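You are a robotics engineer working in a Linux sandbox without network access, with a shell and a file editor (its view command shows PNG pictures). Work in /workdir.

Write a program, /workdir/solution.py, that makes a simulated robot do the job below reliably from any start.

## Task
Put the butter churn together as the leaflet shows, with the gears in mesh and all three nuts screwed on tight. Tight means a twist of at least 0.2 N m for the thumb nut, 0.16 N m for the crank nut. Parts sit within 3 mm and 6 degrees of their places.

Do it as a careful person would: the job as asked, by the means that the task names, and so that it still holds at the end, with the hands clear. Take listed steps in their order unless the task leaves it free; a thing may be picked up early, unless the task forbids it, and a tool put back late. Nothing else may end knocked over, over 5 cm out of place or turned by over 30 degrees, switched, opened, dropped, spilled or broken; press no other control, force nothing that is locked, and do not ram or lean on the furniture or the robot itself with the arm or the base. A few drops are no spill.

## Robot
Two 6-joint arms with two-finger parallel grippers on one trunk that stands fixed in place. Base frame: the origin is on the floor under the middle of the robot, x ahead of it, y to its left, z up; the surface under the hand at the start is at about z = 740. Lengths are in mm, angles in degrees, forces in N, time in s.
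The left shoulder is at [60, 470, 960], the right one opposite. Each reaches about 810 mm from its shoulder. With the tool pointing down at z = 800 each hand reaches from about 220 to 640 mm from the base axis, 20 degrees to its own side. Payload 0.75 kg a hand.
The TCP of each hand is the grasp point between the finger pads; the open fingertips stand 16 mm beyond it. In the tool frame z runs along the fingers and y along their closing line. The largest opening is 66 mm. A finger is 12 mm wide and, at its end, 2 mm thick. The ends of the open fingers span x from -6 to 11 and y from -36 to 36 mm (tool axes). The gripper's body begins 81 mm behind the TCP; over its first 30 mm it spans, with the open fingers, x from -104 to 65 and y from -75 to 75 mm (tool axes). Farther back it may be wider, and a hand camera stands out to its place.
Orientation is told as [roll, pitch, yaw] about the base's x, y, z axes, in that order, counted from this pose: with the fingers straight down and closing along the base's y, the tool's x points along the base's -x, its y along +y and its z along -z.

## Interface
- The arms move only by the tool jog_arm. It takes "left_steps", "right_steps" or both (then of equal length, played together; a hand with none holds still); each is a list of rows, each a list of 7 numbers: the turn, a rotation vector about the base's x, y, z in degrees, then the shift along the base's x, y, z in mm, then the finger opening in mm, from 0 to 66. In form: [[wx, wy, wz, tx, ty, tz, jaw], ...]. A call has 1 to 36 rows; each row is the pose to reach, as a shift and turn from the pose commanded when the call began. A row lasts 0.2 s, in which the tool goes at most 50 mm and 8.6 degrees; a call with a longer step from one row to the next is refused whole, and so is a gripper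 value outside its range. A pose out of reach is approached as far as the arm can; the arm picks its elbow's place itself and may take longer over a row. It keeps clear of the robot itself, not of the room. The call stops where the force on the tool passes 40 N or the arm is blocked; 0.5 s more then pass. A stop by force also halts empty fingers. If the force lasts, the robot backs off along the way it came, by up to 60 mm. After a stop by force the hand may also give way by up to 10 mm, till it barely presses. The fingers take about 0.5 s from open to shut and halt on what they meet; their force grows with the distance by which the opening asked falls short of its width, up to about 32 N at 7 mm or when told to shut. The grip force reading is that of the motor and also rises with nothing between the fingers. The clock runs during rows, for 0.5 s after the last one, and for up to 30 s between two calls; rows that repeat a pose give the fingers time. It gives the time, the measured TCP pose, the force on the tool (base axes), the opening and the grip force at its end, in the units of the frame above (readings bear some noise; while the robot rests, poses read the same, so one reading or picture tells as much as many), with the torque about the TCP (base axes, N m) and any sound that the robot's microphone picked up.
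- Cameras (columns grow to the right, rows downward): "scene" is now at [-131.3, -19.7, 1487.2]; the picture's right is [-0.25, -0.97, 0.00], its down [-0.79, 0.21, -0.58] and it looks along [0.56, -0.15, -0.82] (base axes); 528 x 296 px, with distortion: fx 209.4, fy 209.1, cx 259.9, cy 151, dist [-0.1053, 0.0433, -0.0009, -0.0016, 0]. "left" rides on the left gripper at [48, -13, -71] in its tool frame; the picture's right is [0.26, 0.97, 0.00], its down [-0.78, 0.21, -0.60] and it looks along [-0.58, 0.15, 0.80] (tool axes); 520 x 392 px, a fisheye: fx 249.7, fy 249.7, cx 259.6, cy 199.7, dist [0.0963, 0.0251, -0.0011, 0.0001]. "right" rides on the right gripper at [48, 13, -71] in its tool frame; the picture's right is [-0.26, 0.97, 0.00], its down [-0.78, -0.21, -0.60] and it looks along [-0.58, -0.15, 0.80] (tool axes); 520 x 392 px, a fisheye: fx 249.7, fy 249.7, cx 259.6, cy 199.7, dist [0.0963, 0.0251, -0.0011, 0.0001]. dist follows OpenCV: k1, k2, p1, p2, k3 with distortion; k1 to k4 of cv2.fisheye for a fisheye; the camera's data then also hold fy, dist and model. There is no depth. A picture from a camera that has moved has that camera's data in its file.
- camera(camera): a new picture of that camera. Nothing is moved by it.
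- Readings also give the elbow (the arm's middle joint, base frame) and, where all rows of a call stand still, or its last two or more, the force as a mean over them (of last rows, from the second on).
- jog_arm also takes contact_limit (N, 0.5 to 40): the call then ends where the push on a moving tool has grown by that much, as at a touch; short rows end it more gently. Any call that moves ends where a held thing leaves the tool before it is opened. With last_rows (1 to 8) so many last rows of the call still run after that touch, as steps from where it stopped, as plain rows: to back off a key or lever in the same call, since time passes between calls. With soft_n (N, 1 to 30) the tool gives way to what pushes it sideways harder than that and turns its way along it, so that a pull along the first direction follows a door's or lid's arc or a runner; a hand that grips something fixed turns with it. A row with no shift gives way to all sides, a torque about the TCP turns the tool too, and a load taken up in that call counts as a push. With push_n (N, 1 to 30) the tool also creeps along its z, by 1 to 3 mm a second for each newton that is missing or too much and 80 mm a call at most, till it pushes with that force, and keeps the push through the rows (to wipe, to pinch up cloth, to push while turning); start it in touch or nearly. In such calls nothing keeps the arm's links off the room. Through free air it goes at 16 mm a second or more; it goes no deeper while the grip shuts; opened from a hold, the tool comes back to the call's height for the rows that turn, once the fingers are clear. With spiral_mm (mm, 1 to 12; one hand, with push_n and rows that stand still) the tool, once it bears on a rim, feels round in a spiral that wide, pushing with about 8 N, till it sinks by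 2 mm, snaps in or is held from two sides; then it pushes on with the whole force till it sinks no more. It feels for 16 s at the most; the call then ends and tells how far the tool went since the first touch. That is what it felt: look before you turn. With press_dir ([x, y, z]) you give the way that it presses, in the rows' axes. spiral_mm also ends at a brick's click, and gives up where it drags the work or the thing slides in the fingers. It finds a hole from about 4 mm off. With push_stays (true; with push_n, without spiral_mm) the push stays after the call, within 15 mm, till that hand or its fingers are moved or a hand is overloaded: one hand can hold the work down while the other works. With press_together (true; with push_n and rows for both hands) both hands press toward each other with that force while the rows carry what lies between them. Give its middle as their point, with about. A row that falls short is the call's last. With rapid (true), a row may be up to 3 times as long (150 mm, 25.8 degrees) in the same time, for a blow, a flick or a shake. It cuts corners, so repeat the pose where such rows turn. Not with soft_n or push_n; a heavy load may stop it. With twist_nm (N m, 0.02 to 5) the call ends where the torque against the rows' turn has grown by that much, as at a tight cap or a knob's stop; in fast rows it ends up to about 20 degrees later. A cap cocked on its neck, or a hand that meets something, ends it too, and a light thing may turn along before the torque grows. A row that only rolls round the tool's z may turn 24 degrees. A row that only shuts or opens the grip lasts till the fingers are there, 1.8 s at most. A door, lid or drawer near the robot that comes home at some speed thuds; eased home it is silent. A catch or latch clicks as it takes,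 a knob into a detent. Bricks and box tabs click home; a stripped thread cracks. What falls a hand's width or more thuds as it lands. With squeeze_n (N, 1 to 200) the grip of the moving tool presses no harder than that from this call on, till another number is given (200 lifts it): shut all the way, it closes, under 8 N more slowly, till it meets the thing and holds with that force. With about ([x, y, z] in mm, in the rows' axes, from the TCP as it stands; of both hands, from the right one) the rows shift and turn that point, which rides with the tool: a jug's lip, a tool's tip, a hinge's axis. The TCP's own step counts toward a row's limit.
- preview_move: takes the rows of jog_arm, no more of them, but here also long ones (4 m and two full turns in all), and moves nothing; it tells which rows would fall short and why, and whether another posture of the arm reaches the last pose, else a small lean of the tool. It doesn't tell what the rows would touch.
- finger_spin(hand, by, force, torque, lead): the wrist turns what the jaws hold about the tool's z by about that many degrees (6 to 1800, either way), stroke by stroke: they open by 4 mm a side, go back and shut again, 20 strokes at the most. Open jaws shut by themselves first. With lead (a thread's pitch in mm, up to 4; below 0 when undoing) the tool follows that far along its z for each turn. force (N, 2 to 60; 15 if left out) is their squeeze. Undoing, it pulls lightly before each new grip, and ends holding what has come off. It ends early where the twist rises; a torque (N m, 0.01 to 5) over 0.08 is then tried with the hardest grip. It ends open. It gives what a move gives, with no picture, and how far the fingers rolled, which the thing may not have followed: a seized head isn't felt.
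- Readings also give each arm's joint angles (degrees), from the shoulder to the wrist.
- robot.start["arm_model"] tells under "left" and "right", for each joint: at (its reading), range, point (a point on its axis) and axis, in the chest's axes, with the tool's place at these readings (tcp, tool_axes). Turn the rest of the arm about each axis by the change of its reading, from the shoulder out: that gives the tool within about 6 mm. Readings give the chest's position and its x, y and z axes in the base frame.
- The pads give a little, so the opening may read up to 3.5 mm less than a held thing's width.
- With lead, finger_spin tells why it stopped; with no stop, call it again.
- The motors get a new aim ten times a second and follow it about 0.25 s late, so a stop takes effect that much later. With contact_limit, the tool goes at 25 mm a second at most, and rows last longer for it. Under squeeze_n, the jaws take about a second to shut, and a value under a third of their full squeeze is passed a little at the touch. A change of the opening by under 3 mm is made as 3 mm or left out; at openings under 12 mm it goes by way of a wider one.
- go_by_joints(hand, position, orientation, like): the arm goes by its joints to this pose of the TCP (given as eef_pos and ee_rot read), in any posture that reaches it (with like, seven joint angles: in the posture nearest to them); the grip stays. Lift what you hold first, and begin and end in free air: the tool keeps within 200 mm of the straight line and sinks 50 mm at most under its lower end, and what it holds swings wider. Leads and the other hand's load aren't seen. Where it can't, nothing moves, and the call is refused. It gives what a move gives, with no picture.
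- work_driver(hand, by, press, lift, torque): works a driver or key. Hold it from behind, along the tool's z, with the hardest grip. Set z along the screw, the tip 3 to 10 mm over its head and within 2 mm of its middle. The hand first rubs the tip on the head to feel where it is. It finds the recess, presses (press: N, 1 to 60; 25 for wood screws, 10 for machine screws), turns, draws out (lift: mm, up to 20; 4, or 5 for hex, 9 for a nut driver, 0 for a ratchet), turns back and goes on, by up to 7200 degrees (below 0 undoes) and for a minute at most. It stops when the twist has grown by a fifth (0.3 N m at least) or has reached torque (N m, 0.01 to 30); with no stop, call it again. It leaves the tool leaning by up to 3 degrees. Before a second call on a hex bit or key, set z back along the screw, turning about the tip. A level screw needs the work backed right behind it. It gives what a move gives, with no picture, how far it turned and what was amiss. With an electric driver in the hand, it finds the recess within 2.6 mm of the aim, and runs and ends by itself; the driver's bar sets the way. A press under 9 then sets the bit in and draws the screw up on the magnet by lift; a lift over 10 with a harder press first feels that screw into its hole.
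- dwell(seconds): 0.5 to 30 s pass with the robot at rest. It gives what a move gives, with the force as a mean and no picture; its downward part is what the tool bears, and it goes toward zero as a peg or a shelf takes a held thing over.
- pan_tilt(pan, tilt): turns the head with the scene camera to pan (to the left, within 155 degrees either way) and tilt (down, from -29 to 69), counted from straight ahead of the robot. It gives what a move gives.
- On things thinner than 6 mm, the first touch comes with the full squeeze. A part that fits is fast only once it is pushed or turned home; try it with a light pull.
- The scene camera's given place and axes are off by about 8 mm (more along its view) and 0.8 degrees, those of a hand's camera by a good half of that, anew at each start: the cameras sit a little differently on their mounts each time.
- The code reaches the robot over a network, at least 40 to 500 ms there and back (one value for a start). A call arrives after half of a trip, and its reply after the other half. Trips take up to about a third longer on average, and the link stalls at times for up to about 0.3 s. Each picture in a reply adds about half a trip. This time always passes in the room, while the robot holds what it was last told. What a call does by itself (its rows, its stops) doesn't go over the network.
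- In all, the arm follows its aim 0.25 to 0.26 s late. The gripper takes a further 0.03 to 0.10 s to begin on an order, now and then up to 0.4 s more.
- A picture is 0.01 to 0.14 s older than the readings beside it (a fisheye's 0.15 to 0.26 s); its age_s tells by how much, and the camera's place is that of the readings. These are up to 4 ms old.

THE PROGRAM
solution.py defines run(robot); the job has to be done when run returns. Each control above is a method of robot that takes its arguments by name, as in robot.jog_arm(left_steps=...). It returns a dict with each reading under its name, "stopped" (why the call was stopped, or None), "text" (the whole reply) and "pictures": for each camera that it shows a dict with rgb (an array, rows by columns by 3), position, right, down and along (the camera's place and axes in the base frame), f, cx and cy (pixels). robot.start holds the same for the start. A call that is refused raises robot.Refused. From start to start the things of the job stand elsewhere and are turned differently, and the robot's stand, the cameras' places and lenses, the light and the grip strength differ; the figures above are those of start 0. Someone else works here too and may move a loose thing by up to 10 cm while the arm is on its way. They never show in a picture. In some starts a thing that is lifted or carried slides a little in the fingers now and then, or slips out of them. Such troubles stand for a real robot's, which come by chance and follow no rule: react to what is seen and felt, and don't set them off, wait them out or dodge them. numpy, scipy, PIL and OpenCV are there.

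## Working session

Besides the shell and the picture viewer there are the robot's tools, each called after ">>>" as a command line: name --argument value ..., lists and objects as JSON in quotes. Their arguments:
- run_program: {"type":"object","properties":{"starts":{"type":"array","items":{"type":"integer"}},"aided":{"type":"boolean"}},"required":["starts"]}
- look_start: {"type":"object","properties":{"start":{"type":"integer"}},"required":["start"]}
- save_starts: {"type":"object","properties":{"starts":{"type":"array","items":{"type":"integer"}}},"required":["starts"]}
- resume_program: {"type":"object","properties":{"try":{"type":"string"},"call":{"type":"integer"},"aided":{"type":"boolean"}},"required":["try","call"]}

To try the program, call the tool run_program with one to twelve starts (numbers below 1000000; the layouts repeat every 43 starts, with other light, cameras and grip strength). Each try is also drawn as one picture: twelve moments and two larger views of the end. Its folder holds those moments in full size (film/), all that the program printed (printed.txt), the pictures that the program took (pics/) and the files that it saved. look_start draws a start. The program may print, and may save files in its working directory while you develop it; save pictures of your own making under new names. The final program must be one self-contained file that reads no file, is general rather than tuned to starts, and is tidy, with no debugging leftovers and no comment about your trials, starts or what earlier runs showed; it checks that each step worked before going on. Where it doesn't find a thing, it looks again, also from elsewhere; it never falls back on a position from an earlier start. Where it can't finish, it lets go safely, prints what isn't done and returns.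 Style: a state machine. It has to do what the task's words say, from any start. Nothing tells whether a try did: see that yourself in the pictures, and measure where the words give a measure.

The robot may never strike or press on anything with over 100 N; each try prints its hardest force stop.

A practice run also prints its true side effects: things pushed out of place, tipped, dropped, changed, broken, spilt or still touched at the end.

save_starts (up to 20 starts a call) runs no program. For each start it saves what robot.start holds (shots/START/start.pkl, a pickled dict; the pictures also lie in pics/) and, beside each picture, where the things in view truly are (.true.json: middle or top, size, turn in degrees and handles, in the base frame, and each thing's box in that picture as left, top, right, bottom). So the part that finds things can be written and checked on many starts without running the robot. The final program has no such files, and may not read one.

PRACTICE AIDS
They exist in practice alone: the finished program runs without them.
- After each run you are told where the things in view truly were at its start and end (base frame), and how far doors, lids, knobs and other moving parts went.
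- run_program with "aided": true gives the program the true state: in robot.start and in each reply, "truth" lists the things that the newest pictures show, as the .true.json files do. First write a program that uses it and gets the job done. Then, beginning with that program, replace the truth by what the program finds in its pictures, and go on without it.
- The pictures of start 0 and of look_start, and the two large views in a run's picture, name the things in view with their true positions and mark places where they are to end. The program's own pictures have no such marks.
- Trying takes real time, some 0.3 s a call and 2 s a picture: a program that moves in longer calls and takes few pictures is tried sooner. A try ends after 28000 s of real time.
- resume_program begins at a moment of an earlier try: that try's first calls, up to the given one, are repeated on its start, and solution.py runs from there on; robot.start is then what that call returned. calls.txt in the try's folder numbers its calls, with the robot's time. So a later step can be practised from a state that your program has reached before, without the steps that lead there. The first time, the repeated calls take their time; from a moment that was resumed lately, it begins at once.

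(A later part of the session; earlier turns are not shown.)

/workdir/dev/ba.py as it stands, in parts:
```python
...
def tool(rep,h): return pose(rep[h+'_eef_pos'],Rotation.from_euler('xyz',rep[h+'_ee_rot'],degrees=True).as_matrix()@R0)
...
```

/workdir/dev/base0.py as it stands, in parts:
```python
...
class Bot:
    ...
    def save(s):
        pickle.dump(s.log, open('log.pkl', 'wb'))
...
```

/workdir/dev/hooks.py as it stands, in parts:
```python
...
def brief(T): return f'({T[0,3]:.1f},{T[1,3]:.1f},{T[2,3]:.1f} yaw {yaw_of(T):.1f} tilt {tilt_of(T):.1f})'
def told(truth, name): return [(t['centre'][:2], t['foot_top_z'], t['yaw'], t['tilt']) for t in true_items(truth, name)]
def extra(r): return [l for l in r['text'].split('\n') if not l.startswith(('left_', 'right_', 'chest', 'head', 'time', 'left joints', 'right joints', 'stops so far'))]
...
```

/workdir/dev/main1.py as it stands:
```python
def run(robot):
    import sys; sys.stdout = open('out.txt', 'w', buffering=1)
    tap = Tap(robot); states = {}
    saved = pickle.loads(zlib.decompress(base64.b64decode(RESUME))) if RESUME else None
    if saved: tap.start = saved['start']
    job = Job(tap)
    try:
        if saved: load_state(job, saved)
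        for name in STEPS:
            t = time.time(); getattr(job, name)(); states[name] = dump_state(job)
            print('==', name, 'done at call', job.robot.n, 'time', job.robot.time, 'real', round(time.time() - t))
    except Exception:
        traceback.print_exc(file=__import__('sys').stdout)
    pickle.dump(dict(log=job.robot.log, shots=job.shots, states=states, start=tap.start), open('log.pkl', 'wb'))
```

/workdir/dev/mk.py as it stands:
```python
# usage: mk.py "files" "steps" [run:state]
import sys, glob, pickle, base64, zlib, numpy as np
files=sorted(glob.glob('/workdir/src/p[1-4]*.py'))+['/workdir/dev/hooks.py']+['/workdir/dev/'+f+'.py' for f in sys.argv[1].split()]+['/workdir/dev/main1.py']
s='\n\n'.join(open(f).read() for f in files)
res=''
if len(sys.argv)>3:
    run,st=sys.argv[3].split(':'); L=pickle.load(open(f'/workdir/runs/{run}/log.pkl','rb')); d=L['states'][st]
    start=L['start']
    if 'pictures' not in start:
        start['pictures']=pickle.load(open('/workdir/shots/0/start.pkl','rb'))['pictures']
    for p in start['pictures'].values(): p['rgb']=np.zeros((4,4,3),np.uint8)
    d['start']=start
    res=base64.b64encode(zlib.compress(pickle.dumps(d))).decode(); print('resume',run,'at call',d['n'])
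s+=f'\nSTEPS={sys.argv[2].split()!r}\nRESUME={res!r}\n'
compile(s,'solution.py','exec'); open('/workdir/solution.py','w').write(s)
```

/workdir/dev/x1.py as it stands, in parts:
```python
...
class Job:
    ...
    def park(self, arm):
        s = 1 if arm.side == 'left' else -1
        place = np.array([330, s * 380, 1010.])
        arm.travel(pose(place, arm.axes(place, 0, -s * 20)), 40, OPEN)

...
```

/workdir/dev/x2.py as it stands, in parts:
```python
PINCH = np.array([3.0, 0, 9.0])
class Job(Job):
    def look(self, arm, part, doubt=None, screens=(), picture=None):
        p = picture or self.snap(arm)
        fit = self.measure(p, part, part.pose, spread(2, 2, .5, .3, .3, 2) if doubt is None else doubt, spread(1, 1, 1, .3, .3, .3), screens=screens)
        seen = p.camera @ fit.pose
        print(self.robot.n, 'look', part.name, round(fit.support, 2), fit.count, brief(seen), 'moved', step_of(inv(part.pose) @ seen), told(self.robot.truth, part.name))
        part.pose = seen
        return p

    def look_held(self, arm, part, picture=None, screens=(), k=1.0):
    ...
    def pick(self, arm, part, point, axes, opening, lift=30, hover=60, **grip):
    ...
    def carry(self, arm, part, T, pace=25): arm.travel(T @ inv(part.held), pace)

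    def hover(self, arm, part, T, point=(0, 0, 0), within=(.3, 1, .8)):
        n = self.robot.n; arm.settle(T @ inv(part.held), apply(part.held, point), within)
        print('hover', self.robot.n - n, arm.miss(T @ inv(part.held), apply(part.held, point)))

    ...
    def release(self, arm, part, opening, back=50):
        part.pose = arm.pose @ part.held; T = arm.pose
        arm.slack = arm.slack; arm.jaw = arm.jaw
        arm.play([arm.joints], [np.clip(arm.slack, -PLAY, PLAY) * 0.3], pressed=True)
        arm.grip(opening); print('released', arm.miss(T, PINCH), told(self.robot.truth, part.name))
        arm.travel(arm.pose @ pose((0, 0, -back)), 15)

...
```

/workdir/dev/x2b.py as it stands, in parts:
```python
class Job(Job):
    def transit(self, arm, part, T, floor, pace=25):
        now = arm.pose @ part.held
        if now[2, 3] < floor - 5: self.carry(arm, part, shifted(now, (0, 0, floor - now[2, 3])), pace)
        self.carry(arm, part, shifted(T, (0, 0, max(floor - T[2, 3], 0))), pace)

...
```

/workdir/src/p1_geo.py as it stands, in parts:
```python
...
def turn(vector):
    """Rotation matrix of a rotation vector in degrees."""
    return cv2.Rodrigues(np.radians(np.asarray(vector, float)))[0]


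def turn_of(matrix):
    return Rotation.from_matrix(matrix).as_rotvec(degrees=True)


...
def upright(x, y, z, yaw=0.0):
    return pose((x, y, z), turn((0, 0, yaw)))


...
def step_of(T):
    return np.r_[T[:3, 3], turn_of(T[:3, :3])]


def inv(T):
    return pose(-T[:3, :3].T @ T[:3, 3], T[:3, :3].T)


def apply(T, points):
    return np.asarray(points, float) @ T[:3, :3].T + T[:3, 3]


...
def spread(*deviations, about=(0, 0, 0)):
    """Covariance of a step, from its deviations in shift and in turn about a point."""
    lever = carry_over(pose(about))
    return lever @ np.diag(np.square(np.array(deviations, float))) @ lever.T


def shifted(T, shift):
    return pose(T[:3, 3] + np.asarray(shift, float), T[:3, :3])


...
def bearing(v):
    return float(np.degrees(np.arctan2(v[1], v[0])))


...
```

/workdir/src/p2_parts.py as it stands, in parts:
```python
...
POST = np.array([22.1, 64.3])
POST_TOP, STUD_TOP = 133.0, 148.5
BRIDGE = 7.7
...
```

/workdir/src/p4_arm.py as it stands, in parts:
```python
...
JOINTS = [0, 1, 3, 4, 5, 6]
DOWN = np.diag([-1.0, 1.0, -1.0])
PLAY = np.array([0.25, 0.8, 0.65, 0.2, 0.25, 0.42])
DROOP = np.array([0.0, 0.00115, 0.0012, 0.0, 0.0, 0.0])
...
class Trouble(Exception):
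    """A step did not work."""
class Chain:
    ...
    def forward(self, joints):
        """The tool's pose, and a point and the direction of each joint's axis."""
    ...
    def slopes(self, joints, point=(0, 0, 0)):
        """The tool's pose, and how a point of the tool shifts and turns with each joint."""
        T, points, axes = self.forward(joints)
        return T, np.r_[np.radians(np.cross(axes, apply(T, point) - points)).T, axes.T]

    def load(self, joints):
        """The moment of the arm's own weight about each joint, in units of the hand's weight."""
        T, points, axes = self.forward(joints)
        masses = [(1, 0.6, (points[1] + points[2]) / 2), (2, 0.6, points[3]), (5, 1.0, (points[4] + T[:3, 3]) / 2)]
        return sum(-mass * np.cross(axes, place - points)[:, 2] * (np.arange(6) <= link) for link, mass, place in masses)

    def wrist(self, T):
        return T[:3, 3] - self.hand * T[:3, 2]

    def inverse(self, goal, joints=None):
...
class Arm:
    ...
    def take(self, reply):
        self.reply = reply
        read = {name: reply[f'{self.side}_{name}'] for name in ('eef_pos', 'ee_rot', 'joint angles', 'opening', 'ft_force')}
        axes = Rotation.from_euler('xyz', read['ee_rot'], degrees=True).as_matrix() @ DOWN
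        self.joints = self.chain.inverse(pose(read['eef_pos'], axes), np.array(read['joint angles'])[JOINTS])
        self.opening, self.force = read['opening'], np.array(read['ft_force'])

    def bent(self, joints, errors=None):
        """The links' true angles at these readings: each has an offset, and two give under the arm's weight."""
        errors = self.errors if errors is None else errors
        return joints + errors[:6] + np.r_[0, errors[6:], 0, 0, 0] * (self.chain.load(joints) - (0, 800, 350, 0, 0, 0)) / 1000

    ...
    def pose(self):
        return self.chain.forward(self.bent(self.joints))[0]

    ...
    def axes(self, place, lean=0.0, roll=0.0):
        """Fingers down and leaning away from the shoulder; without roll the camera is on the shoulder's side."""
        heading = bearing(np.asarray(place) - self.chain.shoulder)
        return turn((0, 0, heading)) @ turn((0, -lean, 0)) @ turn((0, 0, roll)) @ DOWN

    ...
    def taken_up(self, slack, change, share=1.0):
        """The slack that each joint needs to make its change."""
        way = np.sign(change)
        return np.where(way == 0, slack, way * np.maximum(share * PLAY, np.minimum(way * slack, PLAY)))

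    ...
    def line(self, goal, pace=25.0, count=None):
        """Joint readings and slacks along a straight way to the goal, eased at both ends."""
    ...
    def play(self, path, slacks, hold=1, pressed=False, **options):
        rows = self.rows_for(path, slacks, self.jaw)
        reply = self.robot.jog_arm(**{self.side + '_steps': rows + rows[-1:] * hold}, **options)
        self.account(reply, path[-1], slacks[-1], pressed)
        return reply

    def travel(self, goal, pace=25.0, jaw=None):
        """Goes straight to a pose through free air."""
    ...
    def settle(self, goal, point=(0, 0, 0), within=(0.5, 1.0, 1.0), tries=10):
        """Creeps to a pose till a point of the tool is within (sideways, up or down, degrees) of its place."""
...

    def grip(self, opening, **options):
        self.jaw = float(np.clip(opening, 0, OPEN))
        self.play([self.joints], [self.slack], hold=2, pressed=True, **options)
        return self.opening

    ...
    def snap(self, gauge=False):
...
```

```bash
cd /workdir; cat runs/014_start0/out.txt; cat dev/plot.py; rm -f pics/m.png; cd dev; python3 - <<'E'
from lib import *
T=pickle.load(open('../runs/014_start0/log.pkl','rb'))['states']['rep']['keep']['trace']
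C=np.array([t[0] for t in T]); Q=np.array([t[1] for t in T])
W=Image.new('RGB',(1200,900),'white'); d=ImageDraw.Draw(W)
for j in range(6):
    y0=75+150*j; sc=45
    for k in (-1,0,1): d.line((0,y0+k*sc,1200,y0+k*sc),fill='#ddd')
    d.line([(5+6.7*i,y0-sc*(c-Q[0,j])) for i,c in enumerate(C[:,j])],fill='red')
    d.line([(5+6.7*i,y0-sc*(c-Q[0,j])) for i,c in enumerate(Q[:,j])],fill='blue')
    d.text((2,y0-60),str(j),fill='black')
W.save('../pics/m.png')
E
```

```text
== rep done at call 287 time 431.2 real 67
import numpy as np
from PIL import Image, ImageDraw
def plots(panels,out,cols=3,w=520,h=300):
    W=Image.new('RGB',(w*cols,h*((len(panels)+cols-1)//cols)),'white'); d=ImageDraw.Draw(W)
    for k,(title,series) in enumerate(panels):
        X=np.concatenate([np.asarray(s[0],float) for s in series]);Y=np.concatenate([np.asarray(s[1],float) for s in series])
        x0,x1,y0,y1=X.min(),X.max()+1e-9,Y.min(),Y.max()+1e-9; ox,oy=w*(k%cols),h*(k//cols)
        f=lambda x,y:(ox+45+(x-x0)/(x1-x0)*(w-60),oy+h-25-(y-y0)/(y1-y0)*(h-45))
        for t in np.linspace(0,1,5):
            y=y0+t*(y1-y0); d.line([f(x0,y),f(x1,y)],fill=(225,)*3); d.text((ox+2,f(x0,y)[1]-5),f'{y:.2f}',fill='black')
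            x=x0+t*(x1-x0); d.text((f(x,y0)[0]-12,oy+h-18),f'{x:.1f}',fill='black')
        d.text((ox+60,oy+3),title,fill='black')
        for s,c in zip(series,['blue','red','green','orange','purple','black','cyan','magenta']*4):
            pts=[f(x,y) for x,y in zip(s[0],s[1])]
            if len(s)>2 and len(pts)>1: d.line(pts,fill=c)
            for x,y in pts: d.ellipse((x-1.5,y-1.5,x+1.5,y+1.5),fill=c)
    W.save(out)
```

View /workdir/pics/m.png

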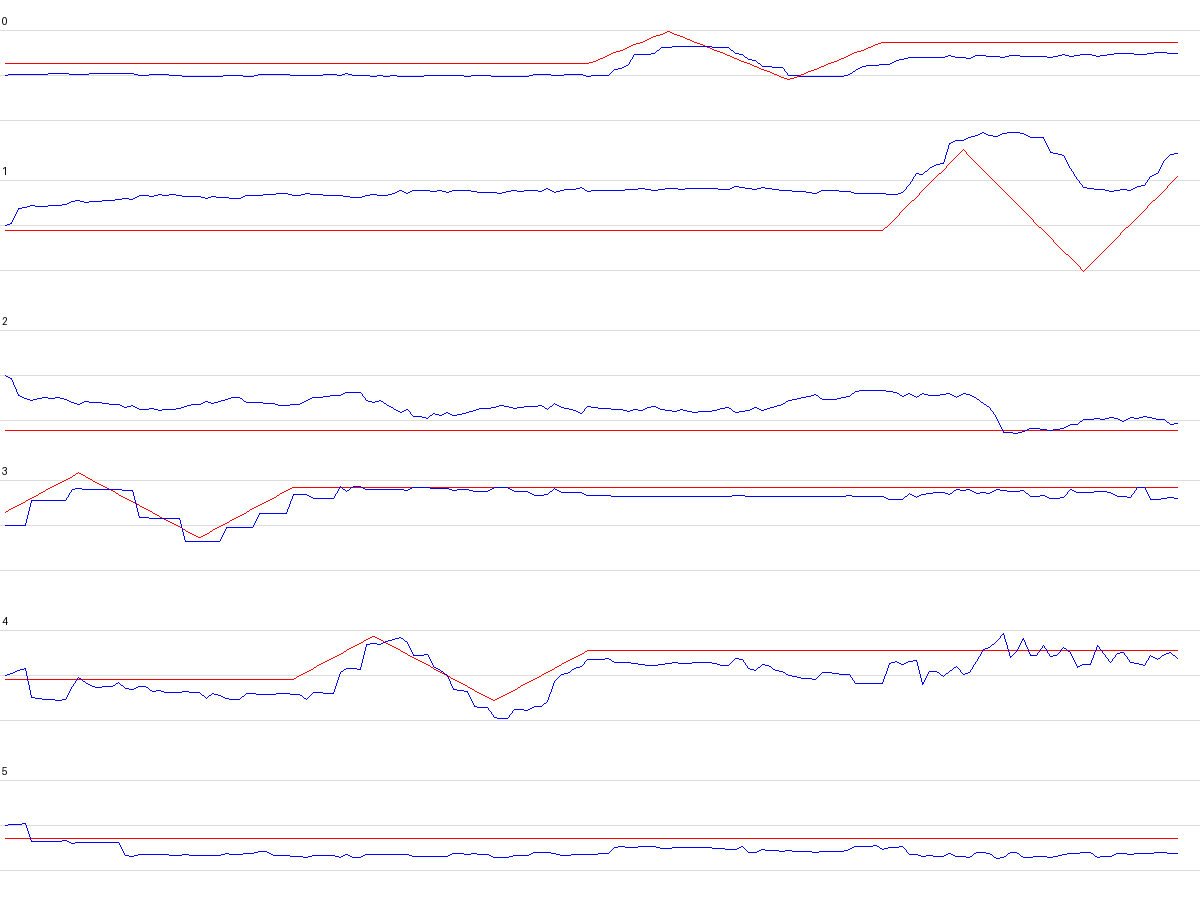

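```bash
cd /workdir; cat > dev/x4.py <<'E'
class Job(Job):
    def rep(self):
        arm = self.right; self.left.travel(shifted(self.left.pose, (0, 0, 80))); self.park(self.left)
        place = np.array([310, -60, 920.]); arm.travel(shifted(arm.pose, (0, 200, 0))); arm.travel(pose(place, arm.axes(place, 0, 0)), 30)
        ch = arm.chain
        self.cmd = arm.joints - DROOP * ch.load(arm.joints) + arm.slack
        def go(path, hold=1):
            O = ch.forward(self.cmd)[0]; rows = []
            for q in path:
                T = ch.forward(q)[0]; rows.append([*map(float, turn_of(T[:3, :3] @ O[:3, :3].T)), *map(float, T[:3, 3] - O[:3, 3]), 66.])
            r = self.robot.jog_arm(right_steps=rows + rows[-1:] * hold); arm.take(r); self.cmd = path[-1]
            return arm.joints
        q0 = self.cmd.copy(); T0 = ch.forward(q0)[0]; R = arm.axes(place) @ DOWN
        def report(name, L):
            L = L[1:]
            E = np.array([q - c for q, c in L]); P = np.array([R.T @ (ch.forward(q)[0] - ch.forward(c)[0])[:3, 3] for q, c in L])
            print(name, 'joint mean', E.mean(0), 'sd', E.std(0), ' pos mean', P.mean(0), 'sd', P.std(0)); print(P.T)
        rnd = np.random.default_rng(0)
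        def ik(d, base=q0): return ch.inverse(shifted(ch.forward(base)[0], d), base)
        d = np.array([0, -3.2, 0, 0, 0, 0])
        for name, n, jit, wig in (('same 3', 3, 0, 0), ('same 8', 8, 0, 0), ('ik 5', 5, 1, 0), ('wrist 5', 5, 2, 0), ('wrist 5 wig', 5, 2, 1), ('wrist 5 wig2', 5, 2, 2)):
            L = []
            for k in range(12):
                c = ik(np.r_[rnd.uniform(-1.5, 1.5, 2), 0]) if jit == 1 else q0 + (jit == 2) * np.r_[0, 0, 0, rnd.uniform(-.4, .4, 2), 0]
                w = np.array([0, 0, 0, 1, 1, 0]) * (wig > 0)
                top = [c + d / 2, c + d, c + d + w, c + d + w, c + d + w / 2] if wig < 2 else [c + d / 2, c + d] + [c + d + w * a for a in (.6, -.5, .4, -.3, .2, -.1)]
                L.append((go(top + [c + d * (1 - (i + 1) / n) for i in range(n)]), c))
            report(name, L)
E
python3 dev/mk.py "x1 x2 x2b x4" "rep" 008_start0:jar
```

```text
resume 008_start0 at call 107
```

>>> resume_program --try "008_start0" --call 107 --aided true

```text
start 0: the program ran to its end; ended at 447 s after 76 calls; force stops 0; side effects: none; picture: runs/015_start0/film.png
truly, at the start (base frame, mm): churn frame middle [523.0, -60.0, 814.0], turned -90.0 degrees; churn jar middle [591.0, 101.0, 796.0], turned -90.0 degrees; churn paddle middle [589.0, 348.0, 817.0], turned -90.0 degrees; churn lid middle [589.0, 234.0, 759.0], turned -90.0 degrees; churn bridge middle [578.0, -280.0, 768.0], turned -90.0 degrees; small gear middle [538.0, -212.0, 754.0], turned -90.0 degrees; large gear middle [456.0, -228.0, 760.0], turned -90.0 degrees; crank middle [263.0, -429.0, 757.0], turned 99.0 degrees; thumb nut middle [593.0, -408.0, 753.0], turned -90.0 degrees; thumb nut middle [547.0, -394.0, 753.0], turned 178.0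 degrees; crank nut middle [445.0, -313.0, 755.0], turned 26.0 degrees; enamel tray middle [518.0, -310.0, 747.0], turned -90.0 degrees; enamel tray middle [589.0, 220.0, 750.0], turned -90.0 degrees; butter churn leaflet middle [748.0, -60.0, 873.0], turned -90.0 degrees
truly, at the end (base frame, mm): churn frame middle [297.0, -53.0, 814.0], turned -87.0 degrees; churn jar middle [297.0, -53.0, 802.0], turned -130.0 degrees; churn paddle middle [590.0, 347.0, 817.0], turned -90.0 degrees; churn lid middle [590.0, 233.0, 759.0], turned -90.0 degrees; churn bridge middle [578.0, -280.0, 768.0], turned -90.0 degrees; small gear middle [538.0, -212.0, 754.0], turned -90.0 degrees; large gear middle [456.0, -228.0, 760.0], turned -90.0 degrees; crank middle [263.0, -429.0, 757.0], turned 99.0 degrees; thumb nut middle [593.0, -408.0, 753.0], turned -90.0 degrees; thumb nut middle [547.0, -394.0, 753.0], turned 178.0 degrees; crank nut middle [445.0, -313.0, 755.0], turned 26.0 degrees; coffee jug middle [627.0, 600.0, 975.0], turned 0.0 degrees; enamel tray middle [518.0, -310.0, 747.0], turned -90.0 degrees; enamel tray middle [591.0, 219.0, 750.0], turned -90.0 degrees; butter churn leaflet middle [748.0, -60.0, 873.0], turned -90.0 degrees; radio tuning knob middle [749.0, 541.0, 956.0], turned to 0.0 degrees (shut 0.0, open 270.0)
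truly, parts that move: radio tuning knob turns from 0 (shut) to 270 (open) degrees: 0 at the start, 0 to 0 on the way, 0 at the end
```

```bash
cd /workdir; cat runs/015_start0/out.txt
```

```text
same 3 joint mean [-0.2   0.32  0.63 -0.23 -0.26 -0.07] sd [0.04 0.16 0.13 0.09 0.19 0.04]  pos mean [-2.36 -2.38 -5.95] sd [0.68 0.36 0.99]
[[-2.54 -1.8  -1.42 -2.21 -1.69 -2.9  -3.63 -3.43 -2.4  -2.25 -1.75]
 [-2.38 -2.63 -2.87 -2.53 -2.8  -1.78 -2.69 -2.45 -1.83 -2.08 -2.13]
 [-8.38 -5.58 -5.38 -5.18 -6.08 -6.18 -5.08 -6.68 -6.78 -5.48 -4.68]]
same 8 joint mean [-0.13  0.32  0.59 -0.23 -0.26 -0.01] sd [0.01 0.16 0.05 0.05 0.21 0.04]  pos mean [-2.13 -1.8  -5.72] sd [0.79 0.1  1.37]
[[-3.76 -2.26 -2.3  -2.85 -1.82 -1.34 -0.96 -2.73 -2.18 -1.07 -2.18]
 [-1.72 -1.86 -2.   -1.87 -1.82 -1.65 -1.89 -1.68 -1.81 -1.72 -1.81]
 [-8.28 -6.18 -5.58 -5.98 -5.38 -2.98 -4.98 -7.08 -5.98 -3.98 -6.48]]
ik 5 joint mean [-0.15  0.29  0.68 -0.25 -0.29 -0.01] sd [0.09 0.15 0.15 0.06 0.18 0.11]  pos mean [-2.46 -2.04 -5.94] sd [0.56 0.81 1.11]
[[-3.18 -2.22 -2.79 -2.42 -1.5  -2.61 -2.73 -3.03 -2.64 -1.29 -2.7 ]
 [-0.59 -0.74 -2.06 -3.31 -2.46 -2.06 -2.53 -1.98 -3.03 -1.39 -2.26]
 [-8.28 -4.08 -5.68 -6.98 -5.48 -5.58 -7.08 -5.78 -6.18 -4.68 -5.58]]
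wrist 5 joint mean [-0.12  0.31  0.57 -0.27 -0.3   0.02] sd [0.02 0.13 0.12 0.04 0.12 0.05]  pos mean [-1.89 -1.87 -5.57] sd [0.72 0.19 1.05]
[[-1.94 -1.18 -0.42 -1.18 -2.83 -1.36 -2.45 -2.07 -2.47 -2.47 -2.47]
 [-1.76 -2.18 -1.95 -2.1  -1.87 -1.87 -1.79 -1.39 -1.85 -1.97 -1.86]
 [-6.58 -5.2  -3.97 -5.13 -6.68 -5.26 -6.62 -5.3  -6.56 -6.38 -3.57]]
wrist 5 wig joint mean [-0.14  0.28  0.63 -0.16 -0.34 -0.09] sd [0.02 0.15 0.19 0.05 0.17 0.05]  pos mean [-2.05 -1.71 -5.63] sd [0.69 0.28 1.21]
[[-2.41 -1.88 -1.63 -2.72 -3.77 -2.29 -1.78 -1.64 -1.58 -1.77 -1.09]
 [-1.33 -1.32 -1.52 -2.19 -1.54 -1.57 -1.82 -1.63 -2.14 -2.   -1.71]
 [-6.55 -6.09 -3.43 -5.83 -7.86 -6.29 -5.42 -4.34 -5.03 -6.68 -4.36]]
wrist 5 wig2 joint mean [-0.11  0.26  0.71 -0.25 -0.33 -0.06] sd [0.03 0.13 0.1  0.04 0.17 0.04]  pos mean [-2.45 -1.68 -5.86] sd [0.46 0.29 1.  ]
[[-2.62 -3.   -2.38 -1.84 -2.59 -1.92 -2.55 -3.01 -1.57 -2.55 -2.88]
 [-1.77 -2.26 -2.09 -1.64 -1.92 -1.52 -1.56 -1.39 -1.46 -1.52 -1.32]
 [-7.37 -5.54 -5.07 -5.72 -4.8  -4.54 -6.64 -7.14 -4.58 -6.89 -6.16]]
== rep done at call 183 time 446.9 real 69
```

```bash
cd /workdir; python3 - <<'E'
s=open('src/p4_arm.py').read()
s=s.replace('''    def grip(self, opening''','''    def change_for(self, shift, point):
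        """Changes of the shoulder and wrist joints that shift a point of the tool."""
        change = np.zeros(6)
        change[FINE] = np.linalg.solve(self.chain.slopes(self.bent(self.joints), point)[1][:3, FINE], shift)
        return change

    def dip(self, shift, point):
        """Lowers a point of the tool from the shoulder, steering it with the wrist."""
        change = self.change_for(shift, point)
        slack = self.taken_up(self.slack, change * (np.abs(change) > 0.1), 0.75)
        shares = np.linspace(0, 1, 6)[1:, None] ** np.array([1, 1, 1, 0.01, 0.01, 1])
        return self.play(self.joints + shares * change, self.slack + shares * (slack - self.slack), pressed=True)

    def peck(self, shift, point, roll=0.0, lift=3.4):
        """Lifts off from the shoulder, and comes down again with the aim shifted."""
        change = self.change_for(shift, point) + np.r_[np.zeros(5), roll]
        path = [self.joints + share * change - np.r_[0, height * lift, 0, 0, 0, 0]
                for share, height in zip((0, 0, 0.5) + (1,) * 7, (0.5, 1, 1, 1, 1, 0.8, 0.6, 0.4, 0.2, 0))]
        return self.play(path, [self.slack] * len(path), pressed=True)

    def grip(self, opening''')
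s=s.replace("DOWN = np.diag","FINE = [1, 3, 4]\nDOWN = np.diag")
open('src/p4_arm.py','w').write(s)
E
cat > dev/x5.py <<'E'
class Job(Job):
    def insert(self, arm, part, seat, entry, mouth, watch, depth=3.0, tries=20, rolls=(0,)):
        """seat(): final pose; entry: height over the seat at which it meets."""
        def miss(): return arm.miss(seat() @ inv(part.held), apply(part.held, mouth))
        self.carry(arm, part, shifted(seat(), (0, 0, entry + 12)), 15)
        watch()
        goal = shifted(seat(), (0, 0, entry + 6)) @ inv(part.held)
        arm.settle(goal, apply(part.held, mouth), (1.5, 2.5, 1.2), 4)
        watch()
        m = miss(); print('  hover', self.robot.n, m)
        arm.dip(m[:3] + (0, 0, entry - depth - 3), apply(part.held, mouth))
        for k in range(tries):
            m = miss(); print('  peck', k, self.robot.n, m, 'depth', round(entry + m[2], 1), arm.force, extra(arm.reply), told(self.robot.truth, part.name))
            if entry + m[2] > depth: return True
            if k % 3 == 0: watch(); m = miss()
            arm.peck(np.r_[0.7 * m[:2], -1.0 * (k < 4)], apply(part.held, mouth))
        raise Trouble('not in')

    def push_home(self, arm, part, seat, mouth, over=5):
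        goal = seat @ inv(part.held); key = apply(part.held, mouth)
        m = arm.miss(goal, key)
        if m[2] < -14:
            path, slacks = arm.line(shifted(arm.pose, (0, 0, m[2] + 6)), 6); arm.play(path, slacks, pressed=True)
            print('  slide', arm.miss(goal, key), arm.force, extra(arm.reply))
        for k in range(3):
            m = arm.miss(goal, key); arm.dip(np.r_[0, 0, min(m[2], 0) - over / 2], key); m2 = arm.miss(goal, key)
            print('  home', self.robot.n, m2, arm.force, extra(arm.reply), told(self.robot.truth, part.name))
            if m2[2] - m[2] < 0.5: break

    def lid(self):
        arm, lid, frame, paddle = self.left, self.parts['lid'], self.parts['frame'], self.parts['paddle']
        arm.travel(shifted(arm.pose, (0, 0, 40)), 30)
        h = bearing(lid.pose[:3, 3] - arm.chain.shoulder); lid.pose = upright(*lid.pose[:3, 3], h)
        axes = turn((0, 0, h)) @ turn((0, -12, 0)) @ DOWN
        arm.travel(pose(apply(lid.pose, (0, 0, 200)), axes), 40)
        self.pick(arm, lid, (0, 0, 21), axes, 44, lift=40, hover=70)
        h = bearing(frame.pose[:3, 3] - arm.chain.shoulder)
        def seat(): return upright(*apply(paddle.pose, (0, 0, 141))[:2], paddle.pose[2, 3] + 86.6, h)
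        def watch():
            p = self.look_held(arm, lid, k=.5); lid.pose = p.tool @ lid.held
            self.look(arm, paddle, spread(1, 1, 1, .7, .7, 2), picture=p, screens=[lid]); self.look(arm, frame, picture=p, screens=[lid])
        self.transit(arm, lid, shifted(seat(), (0, 0, 75)), 900)
        self.insert(arm, lid, seat, 54.4, (0, 0, 0), watch, depth=3)
        self.snap(arm)
        self.push_home(arm, lid, seat(), (0, 0, 0))
        self.look_held(arm, lid, k=.3)
        self.release(arm, lid, 40, 60)
        p = self.look(arm, lid); self.look(arm, frame, picture=p); print(step_of(inv(frame.pose) @ lid.pose))
E
python3 dev/mk.py "x1 x2 x2b x5" "lid" 011_start0:paddle
```

```text
resume 011_start0 at call 156
```

>>> resume_program --try "011_start0" --call 156 --aided true

```text
start 0: the program ran to its end; ended at 339 s after 36 calls; force stops 0; side effects: none; picture: runs/016_start0/film.png
truly, at the start (base frame, mm): churn frame middle [523.0, -60.0, 814.0], turned -90.0 degrees; churn jar middle [591.0, 101.0, 796.0], turned -90.0 degrees; churn paddle middle [589.0, 348.0, 817.0], turned -90.0 degrees; churn lid middle [589.0, 234.0, 759.0], turned -90.0 degrees; churn bridge middle [578.0, -280.0, 768.0], turned -90.0 degrees; small gear middle [538.0, -212.0, 754.0], turned -90.0 degrees; large gear middle [456.0, -228.0, 760.0], turned -90.0 degrees; crank middle [263.0, -429.0, 757.0], turned 99.0 degrees; thumb nut middle [593.0, -408.0, 753.0], turned -90.0 degrees; thumb nut middle [547.0, -394.0, 753.0], turned 178.0 degrees; crank nut middle [445.0, -313.0, 755.0], turned 26.0 degrees; enamel tray middle [518.0, -310.0, 747.0], turned -90.0 degrees; enamel tray middle [589.0, 220.0, 750.0], turned -90.0 degrees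; butter churn leaflet middle [748.0, -60.0, 873.0], turned -90.0 degrees
truly, at the end (base frame, mm): churn frame middle [297.0, -53.0, 814.0], turned -87.0 degrees; churn jar middle [297.0, -54.0, 802.0], turned -131.0 degrees; churn paddle middle [297.0, -55.0, 829.0], turned -144.0 degrees; churn lid middle [297.0, -55.0, 859.0], turned -135.0 degrees; churn bridge middle [578.0, -280.0, 768.0], turned -90.0 degrees; small gear middle [538.0, -212.0, 754.0], turned -90.0 degrees; large gear middle [456.0, -228.0, 760.0], turned -90.0 degrees; crank middle [263.0, -429.0, 757.0], turned 99.0 degrees; thumb nut middle [593.0, -408.0, 753.0], turned -90.0 degrees; thumb nut middle [547.0, -394.0, 753.0], turned 178.0 degrees; crank nut middle [445.0, -313.0, 755.0], turned 26.0 degrees; enamel tray middle [518.0, -310.0, 747.0], turned -90.0 degrees; enamel tray middle [590.0, 219.0, 750.0], turned -89.0 degrees
truly, parts that move: radio tuning knob turns from 0 (shut) to 270 (open) degrees: 0 at the start, 0 to 0 on the way, 0 at the end; radio volume knob turns from 0 (shut) to 270 (open) degrees: 0 at the start, 0 to 0 on the way, 0 at the end
```

```bash
cd /workdir; cat runs/016_start0/out.txt
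```

```text
160 look lid 0.83 264 (584.0,241.2,750.0 yaw -24.0 tilt 0.7) moved [-7.44  4.52  4.03 -0.03 -0.65  0.01] [([589.0, 233.0], [746.0, 773.0], -90.0, 0)]
162 look lid 0.76 245 (584.2,241.3,749.6 yaw -24.0 tilt 0.5) moved [ 0.05  0.16 -0.45 -0.05  0.14  0.  ] [([589.0, 233.0], [746.0, 773.0], -90.0, 0)]
[ 0.78 -0.02 -5.58 -0.2   0.06  0.24]
settled 10 [-0.03  0.03  0.36 -0.1  -0.43  0.21]
grip 22.6 32.5 [-0.22 -0.81  0.54 -0.23 -0.49  0.38] []
176 held lid 0.68 177 change [ 0.42  0.78 -0.59  0.05 -0.19  0.33] (584.2,241.8,785.4 yaw -23.7 tilt 0.2) open 22.6 [([589.0, 234.0], [782.0, 809.0], -90.0, 0)]
180 held lid 0.79 178 change [-0.11  0.05  0.17  0.38  0.1  -0.01] (296.1,-49.0,909.5 yaw -65.4 tilt 0.6) open 22.6 [([298.0, -54.0], [906.0, 935.0], -132.0, 1)]
180 look paddle 0.0 0 (296.7,-49.6,758.9 yaw -142.4 tilt 0.3) moved [ 0.08  0.71  0.15  0.03 -0.02 -0.05] [([297.0, -54.0], [758.0, 899.0], -143.0, 0)]
180 look frame 0.76 218 (295.1,-48.3,742.2 yaw 3.9 tilt 0.3) moved [-0.09 -0.24  0.72 -0.06 -0.09 -0.28] [([297.0, -53.0], [740.0, 888.0], -87.0, 0)]
182 held lid 0.81 178 change [-0.01 -0.02 -0.06 -0.    0.1  -0.  ] (297.3,-50.8,906.2 yaw -65.3 tilt 0.5) open 22.6 [([300.0, -56.0], [904.0, 931.0], -132.0, 0)]
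182 look paddle 0.81 37 (296.0,-49.1,758.8 yaw -142.6 tilt 0.4) moved [ 0.18 -0.87 -0.06 -0.36 -0.14 -0.2 ] [([297.0, -54.0], [758.0, 899.0], -143.0, 0)]
182 look frame 0.69 199 (295.0,-48.3,742.5 yaw 4.1 tilt 0.3) moved [-0.11  0.1   0.38 -0.01  0.02  0.23] [([297.0, -53.0], [740.0, 888.0], -87.0, 0)]
  hover 182 [ -0.88   0.75 -60.8   -0.29   0.4   -0.26]
  peck 0 183 [  2.6   -2.28 -44.    -1.58  -0.67  -0.23] depth 10.4 [-1.9  4.7 -0.2] [] [([296.0, -53.0], [885.0, 916.0], -132.0, 2)]
  slide [ 2.97 -3.1  -5.66 -1.73 -0.55 -0.28] [-0.7  3.6  4.7] []
  home 186 [ 2.1  -1.41 -2.59 -1.26 -0.36 -0.35] [-1.2  3.3  7.6] [] [([296.0, -54.0], [846.0, 873.0], -135.0, 0)]
  home 187 [ 1.5  -0.43 -2.58 -1.12 -0.19 -0.37] [-5.3 12.1  7.3] [] [([297.0, -55.0], [846.0, 873.0], -135.0, 0)]
188 held lid 0.75 176 change [ 0.38  0.09  0.17  0.26 -1.18 -0.  ] (295.2,-49.9,848.2 yaw -65.2 tilt 0.6) open 22.4 [([297.0, -55.0], [846.0, 873.0], -135.0, 0)]
released [-0.2   0.65  1.13  0.19  0.07  0.01] [([297.0, -55.0], [846.0, 873.0], -135.0, 0)]
192 look lid 0.78 254 (294.7,-49.0,849.0 yaw -65.2 tilt 0.7) moved [-1.04 -0.04  0.84  0.11 -0.03 -0.  ] [([297.0, -55.0], [846.0, 873.0], -135.0, 0)]
192 look frame 0.44 622 (294.9,-47.9,742.0 yaw 4.2 tilt 0.3) moved [-0.1   0.33 -0.55  0.05  0.05  0.02] [([297.0, -53.0], [740.0, 888.0], -87.0, 0)]
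[  0.09  -0.7  107.05   0.24  -0.45 -69.38]
== lid done at call 192 time 338.3 real 35
```

```bash
cd /workdir; cat > dev/x6.py <<'E'
class Job(Job):
    def bridge(self):
        self.left.travel(shifted(self.left.pose, (0, 0, 50)), 30); self.park(self.left)
        arm, bridge, frame, paddle = self.right, self.parts['bridge'], self.parts['frame'], self.parts['paddle']
        axes = bridge.pose[:3, :3] @ turn((0, -10, 0)) @ DOWN
        arm.travel(pose(apply(bridge.pose, (-22, 0, 200)), axes), 40)
        self.pick(arm, bridge, (-24, 0, 8.5), axes, 36, lift=40, hover=70)
        def seat(): return frame.pose @ pose((0, 0, POST_TOP))
        def watch():
            p = self.look_held(arm, bridge, k=.5); bridge.pose = p.tool @ bridge.held
            self.look(arm, frame, picture=p, screens=[bridge, self.parts['lid']]); self.look(arm, paddle, spread(1, 1, 1, .7, .7, 2), picture=p, screens=[bridge, self.parts['lid']])
        self.transit(arm, bridge, shifted(seat(), (0, 0, 45)), 915)
        watch()
        self.carry(arm, bridge, shifted(seat(), (0, 0, 34)), 10); self.hover(arm, bridge, shifted(seat(), (0, 0, 32)), within=(1, 2, 1))
        watch()
        self.insert(arm, bridge, seat, 15.5, (22, 0, 0), watch, depth=3, lead=7)
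        self.snap(arm)
        self.push_home(arm, bridge, seat(), (22, 0, 0))
        self.look_held(arm, bridge, k=.5)
        self.release(arm, bridge, 34, 60)
        p = self.look(arm, bridge); self.look(arm, frame, picture=p, screens=[bridge, self.parts['lid']]); print(step_of(inv(frame.pose) @ bridge.pose))

    def nut_on(self, name, side):
        arm, nut, bridge, frame = self.right, self.parts[name], self.parts['bridge'], self.parts['frame']
        arm.travel(shifted(arm.pose, (0, 0, 40)), 30)
        h = bearing(nut.pose[:3, 3] - arm.chain.shoulder); nut.pose = upright(*nut.pose[:3, 3], h)
        axes = turn((0, 0, h)) @ DOWN
        arm.travel(pose(apply(nut.pose, (0, 0, 150)), axes), 40)
        PINCH[0] = 0
        self.pick(arm, nut, (0, 0, 10), axes, 44, lift=30, hover=70)
        h = bearing(apply(frame.pose, (22, side * 64, 0)) - arm.chain.shoulder)
        def seat(): return upright(*apply(bridge.pose, (POST[0], side * POST[1], BRIDGE)), h)
        def watch():
            p = self.look_held(arm, nut, k=.5); nut.pose = p.tool @ nut.held
            self.look(arm, frame, picture=p, screens=[bridge, self.parts['lid'], nut]); self.look(arm, bridge, picture=p, screens=[nut]); print('stud', apply(frame.pose, (POST[0], side * POST[1], STUD_TOP)), apply(bridge.pose, (POST[0], side * POST[1], 15.5)))
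        self.transit(arm, nut, shifted(seat(), (0, 0, 30)), 930); watch()
        try: self.insert(arm, nut, seat, 7.8, (0, 0, 0), watch, depth=2, tries=6)
        except Trouble: pass
        watch()

    def nut1(self): self.nut_on('second thumb nut', -1)

    def spin(self):
        arm = self.right
        for k in range(4):
            r = self.robot.finger_spin(hand='right', by=720, force=15, torque=0.3, lead=1.25); arm.take(r); arm.slack = np.zeros(6)
            print(self.robot.n, extra(r), brief(arm.pose), arm.opening, told(self.robot.truth, 'first thumb nut'))
            self.snap(arm); print(told(self.robot.truth, 'first thumb nut'))
E
python3 - <<'E'
s=open('/workdir/dev/x5.py').read()
s=s.replace("rolls=(0,)):","lead=12):").replace("(0, 0, entry + 12)), 15)","(0, 0, entry + lead)), 15)")
open('/workdir/dev/x5.py','w').write(s)
E
python3 dev/mk.py "x1 x2 x2b x5 x6" "bridge nut1 spin" 016_start0:lid
```

```text
resume 016_start0 at call 192
```

>>> resume_program --try "016_start0" --call 192 --aided true

```text
start 0: the program ran to its end; ended at 691 s after 71 calls; force stops 0; side effects: churn bridge is still touched; picture: runs/017_start0/film.png
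truly, at the start (base frame, mm): churn frame middle [523.0, -60.0, 814.0], turned -90.0 degrees; churn jar middle [591.0, 101.0, 796.0], turned -90.0 degrees; churn paddle middle [589.0, 348.0, 817.0], turned -90.0 degrees; churn lid middle [589.0, 234.0, 759.0], turned -90.0 degrees; churn bridge middle [578.0, -280.0, 768.0], turned -90.0 degrees; small gear middle [538.0, -212.0, 754.0], turned -90.0 degrees; large gear middle [456.0, -228.0, 760.0], turned -90.0 degrees; crank middle [263.0, -429.0, 757.0], turned 99.0 degrees; thumb nut middle [593.0, -408.0, 753.0], turned -90.0 degrees; thumb nut middle [547.0, -394.0, 753.0], turned 178.0 degrees; crank nut middle [445.0, -313.0, 755.0], turned 26.0 degrees; enamel tray middle [518.0, -310.0, 747.0], turned -90.0 degrees; enamel tray middle [589.0, 220.0, 750.0], turned -90.0 degrees; butter churn leaflet middle [748.0, -60.0, 873.0], turned -90.0 degrees
truly, at the end (base frame, mm): churn frame middle [297.0, -53.0, 814.0], turned -87.0 degrees; churn jar middle [298.0, -54.0, 802.0], turned -127.0 degrees; churn paddle middle [298.0, -54.0, 829.0], turned -135.0 degrees; churn lid middle [297.0, -54.0, 859.0], turned -92.0 degrees; churn bridge middle [286.0, -53.0, 895.0], turned -88.0 degrees; large gear middle [456.0, -228.0, 760.0], turned -90.0 degrees; crank middle [263.0, -429.0, 757.0], turned 99.0 degrees; thumb nut middle [593.0, -408.0, 753.0], turned -90.0 degrees; thumb nut middle [322.0, -116.0, 895.0], turned 83.0 degrees; crank nut middle [445.0, -313.0, 755.0], turned 26.0 degrees; enamel tray middle [518.0, -310.0, 747.0], turned -90.0 degrees; coffee jug middle [627.0, 600.0, 975.0], turned 0.0 degrees; enamel tray middle [590.0, 219.0, 750.0], turned -89.0 degrees; butter churn leaflet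 middle [748.0, -60.0, 873.0], turned -90.0 degrees
truly, parts that move: radio tuning knob turns from 0 (shut) to 270 (open) degrees: 0 at the start, 0 to 0 on the way, 0 at the end
```

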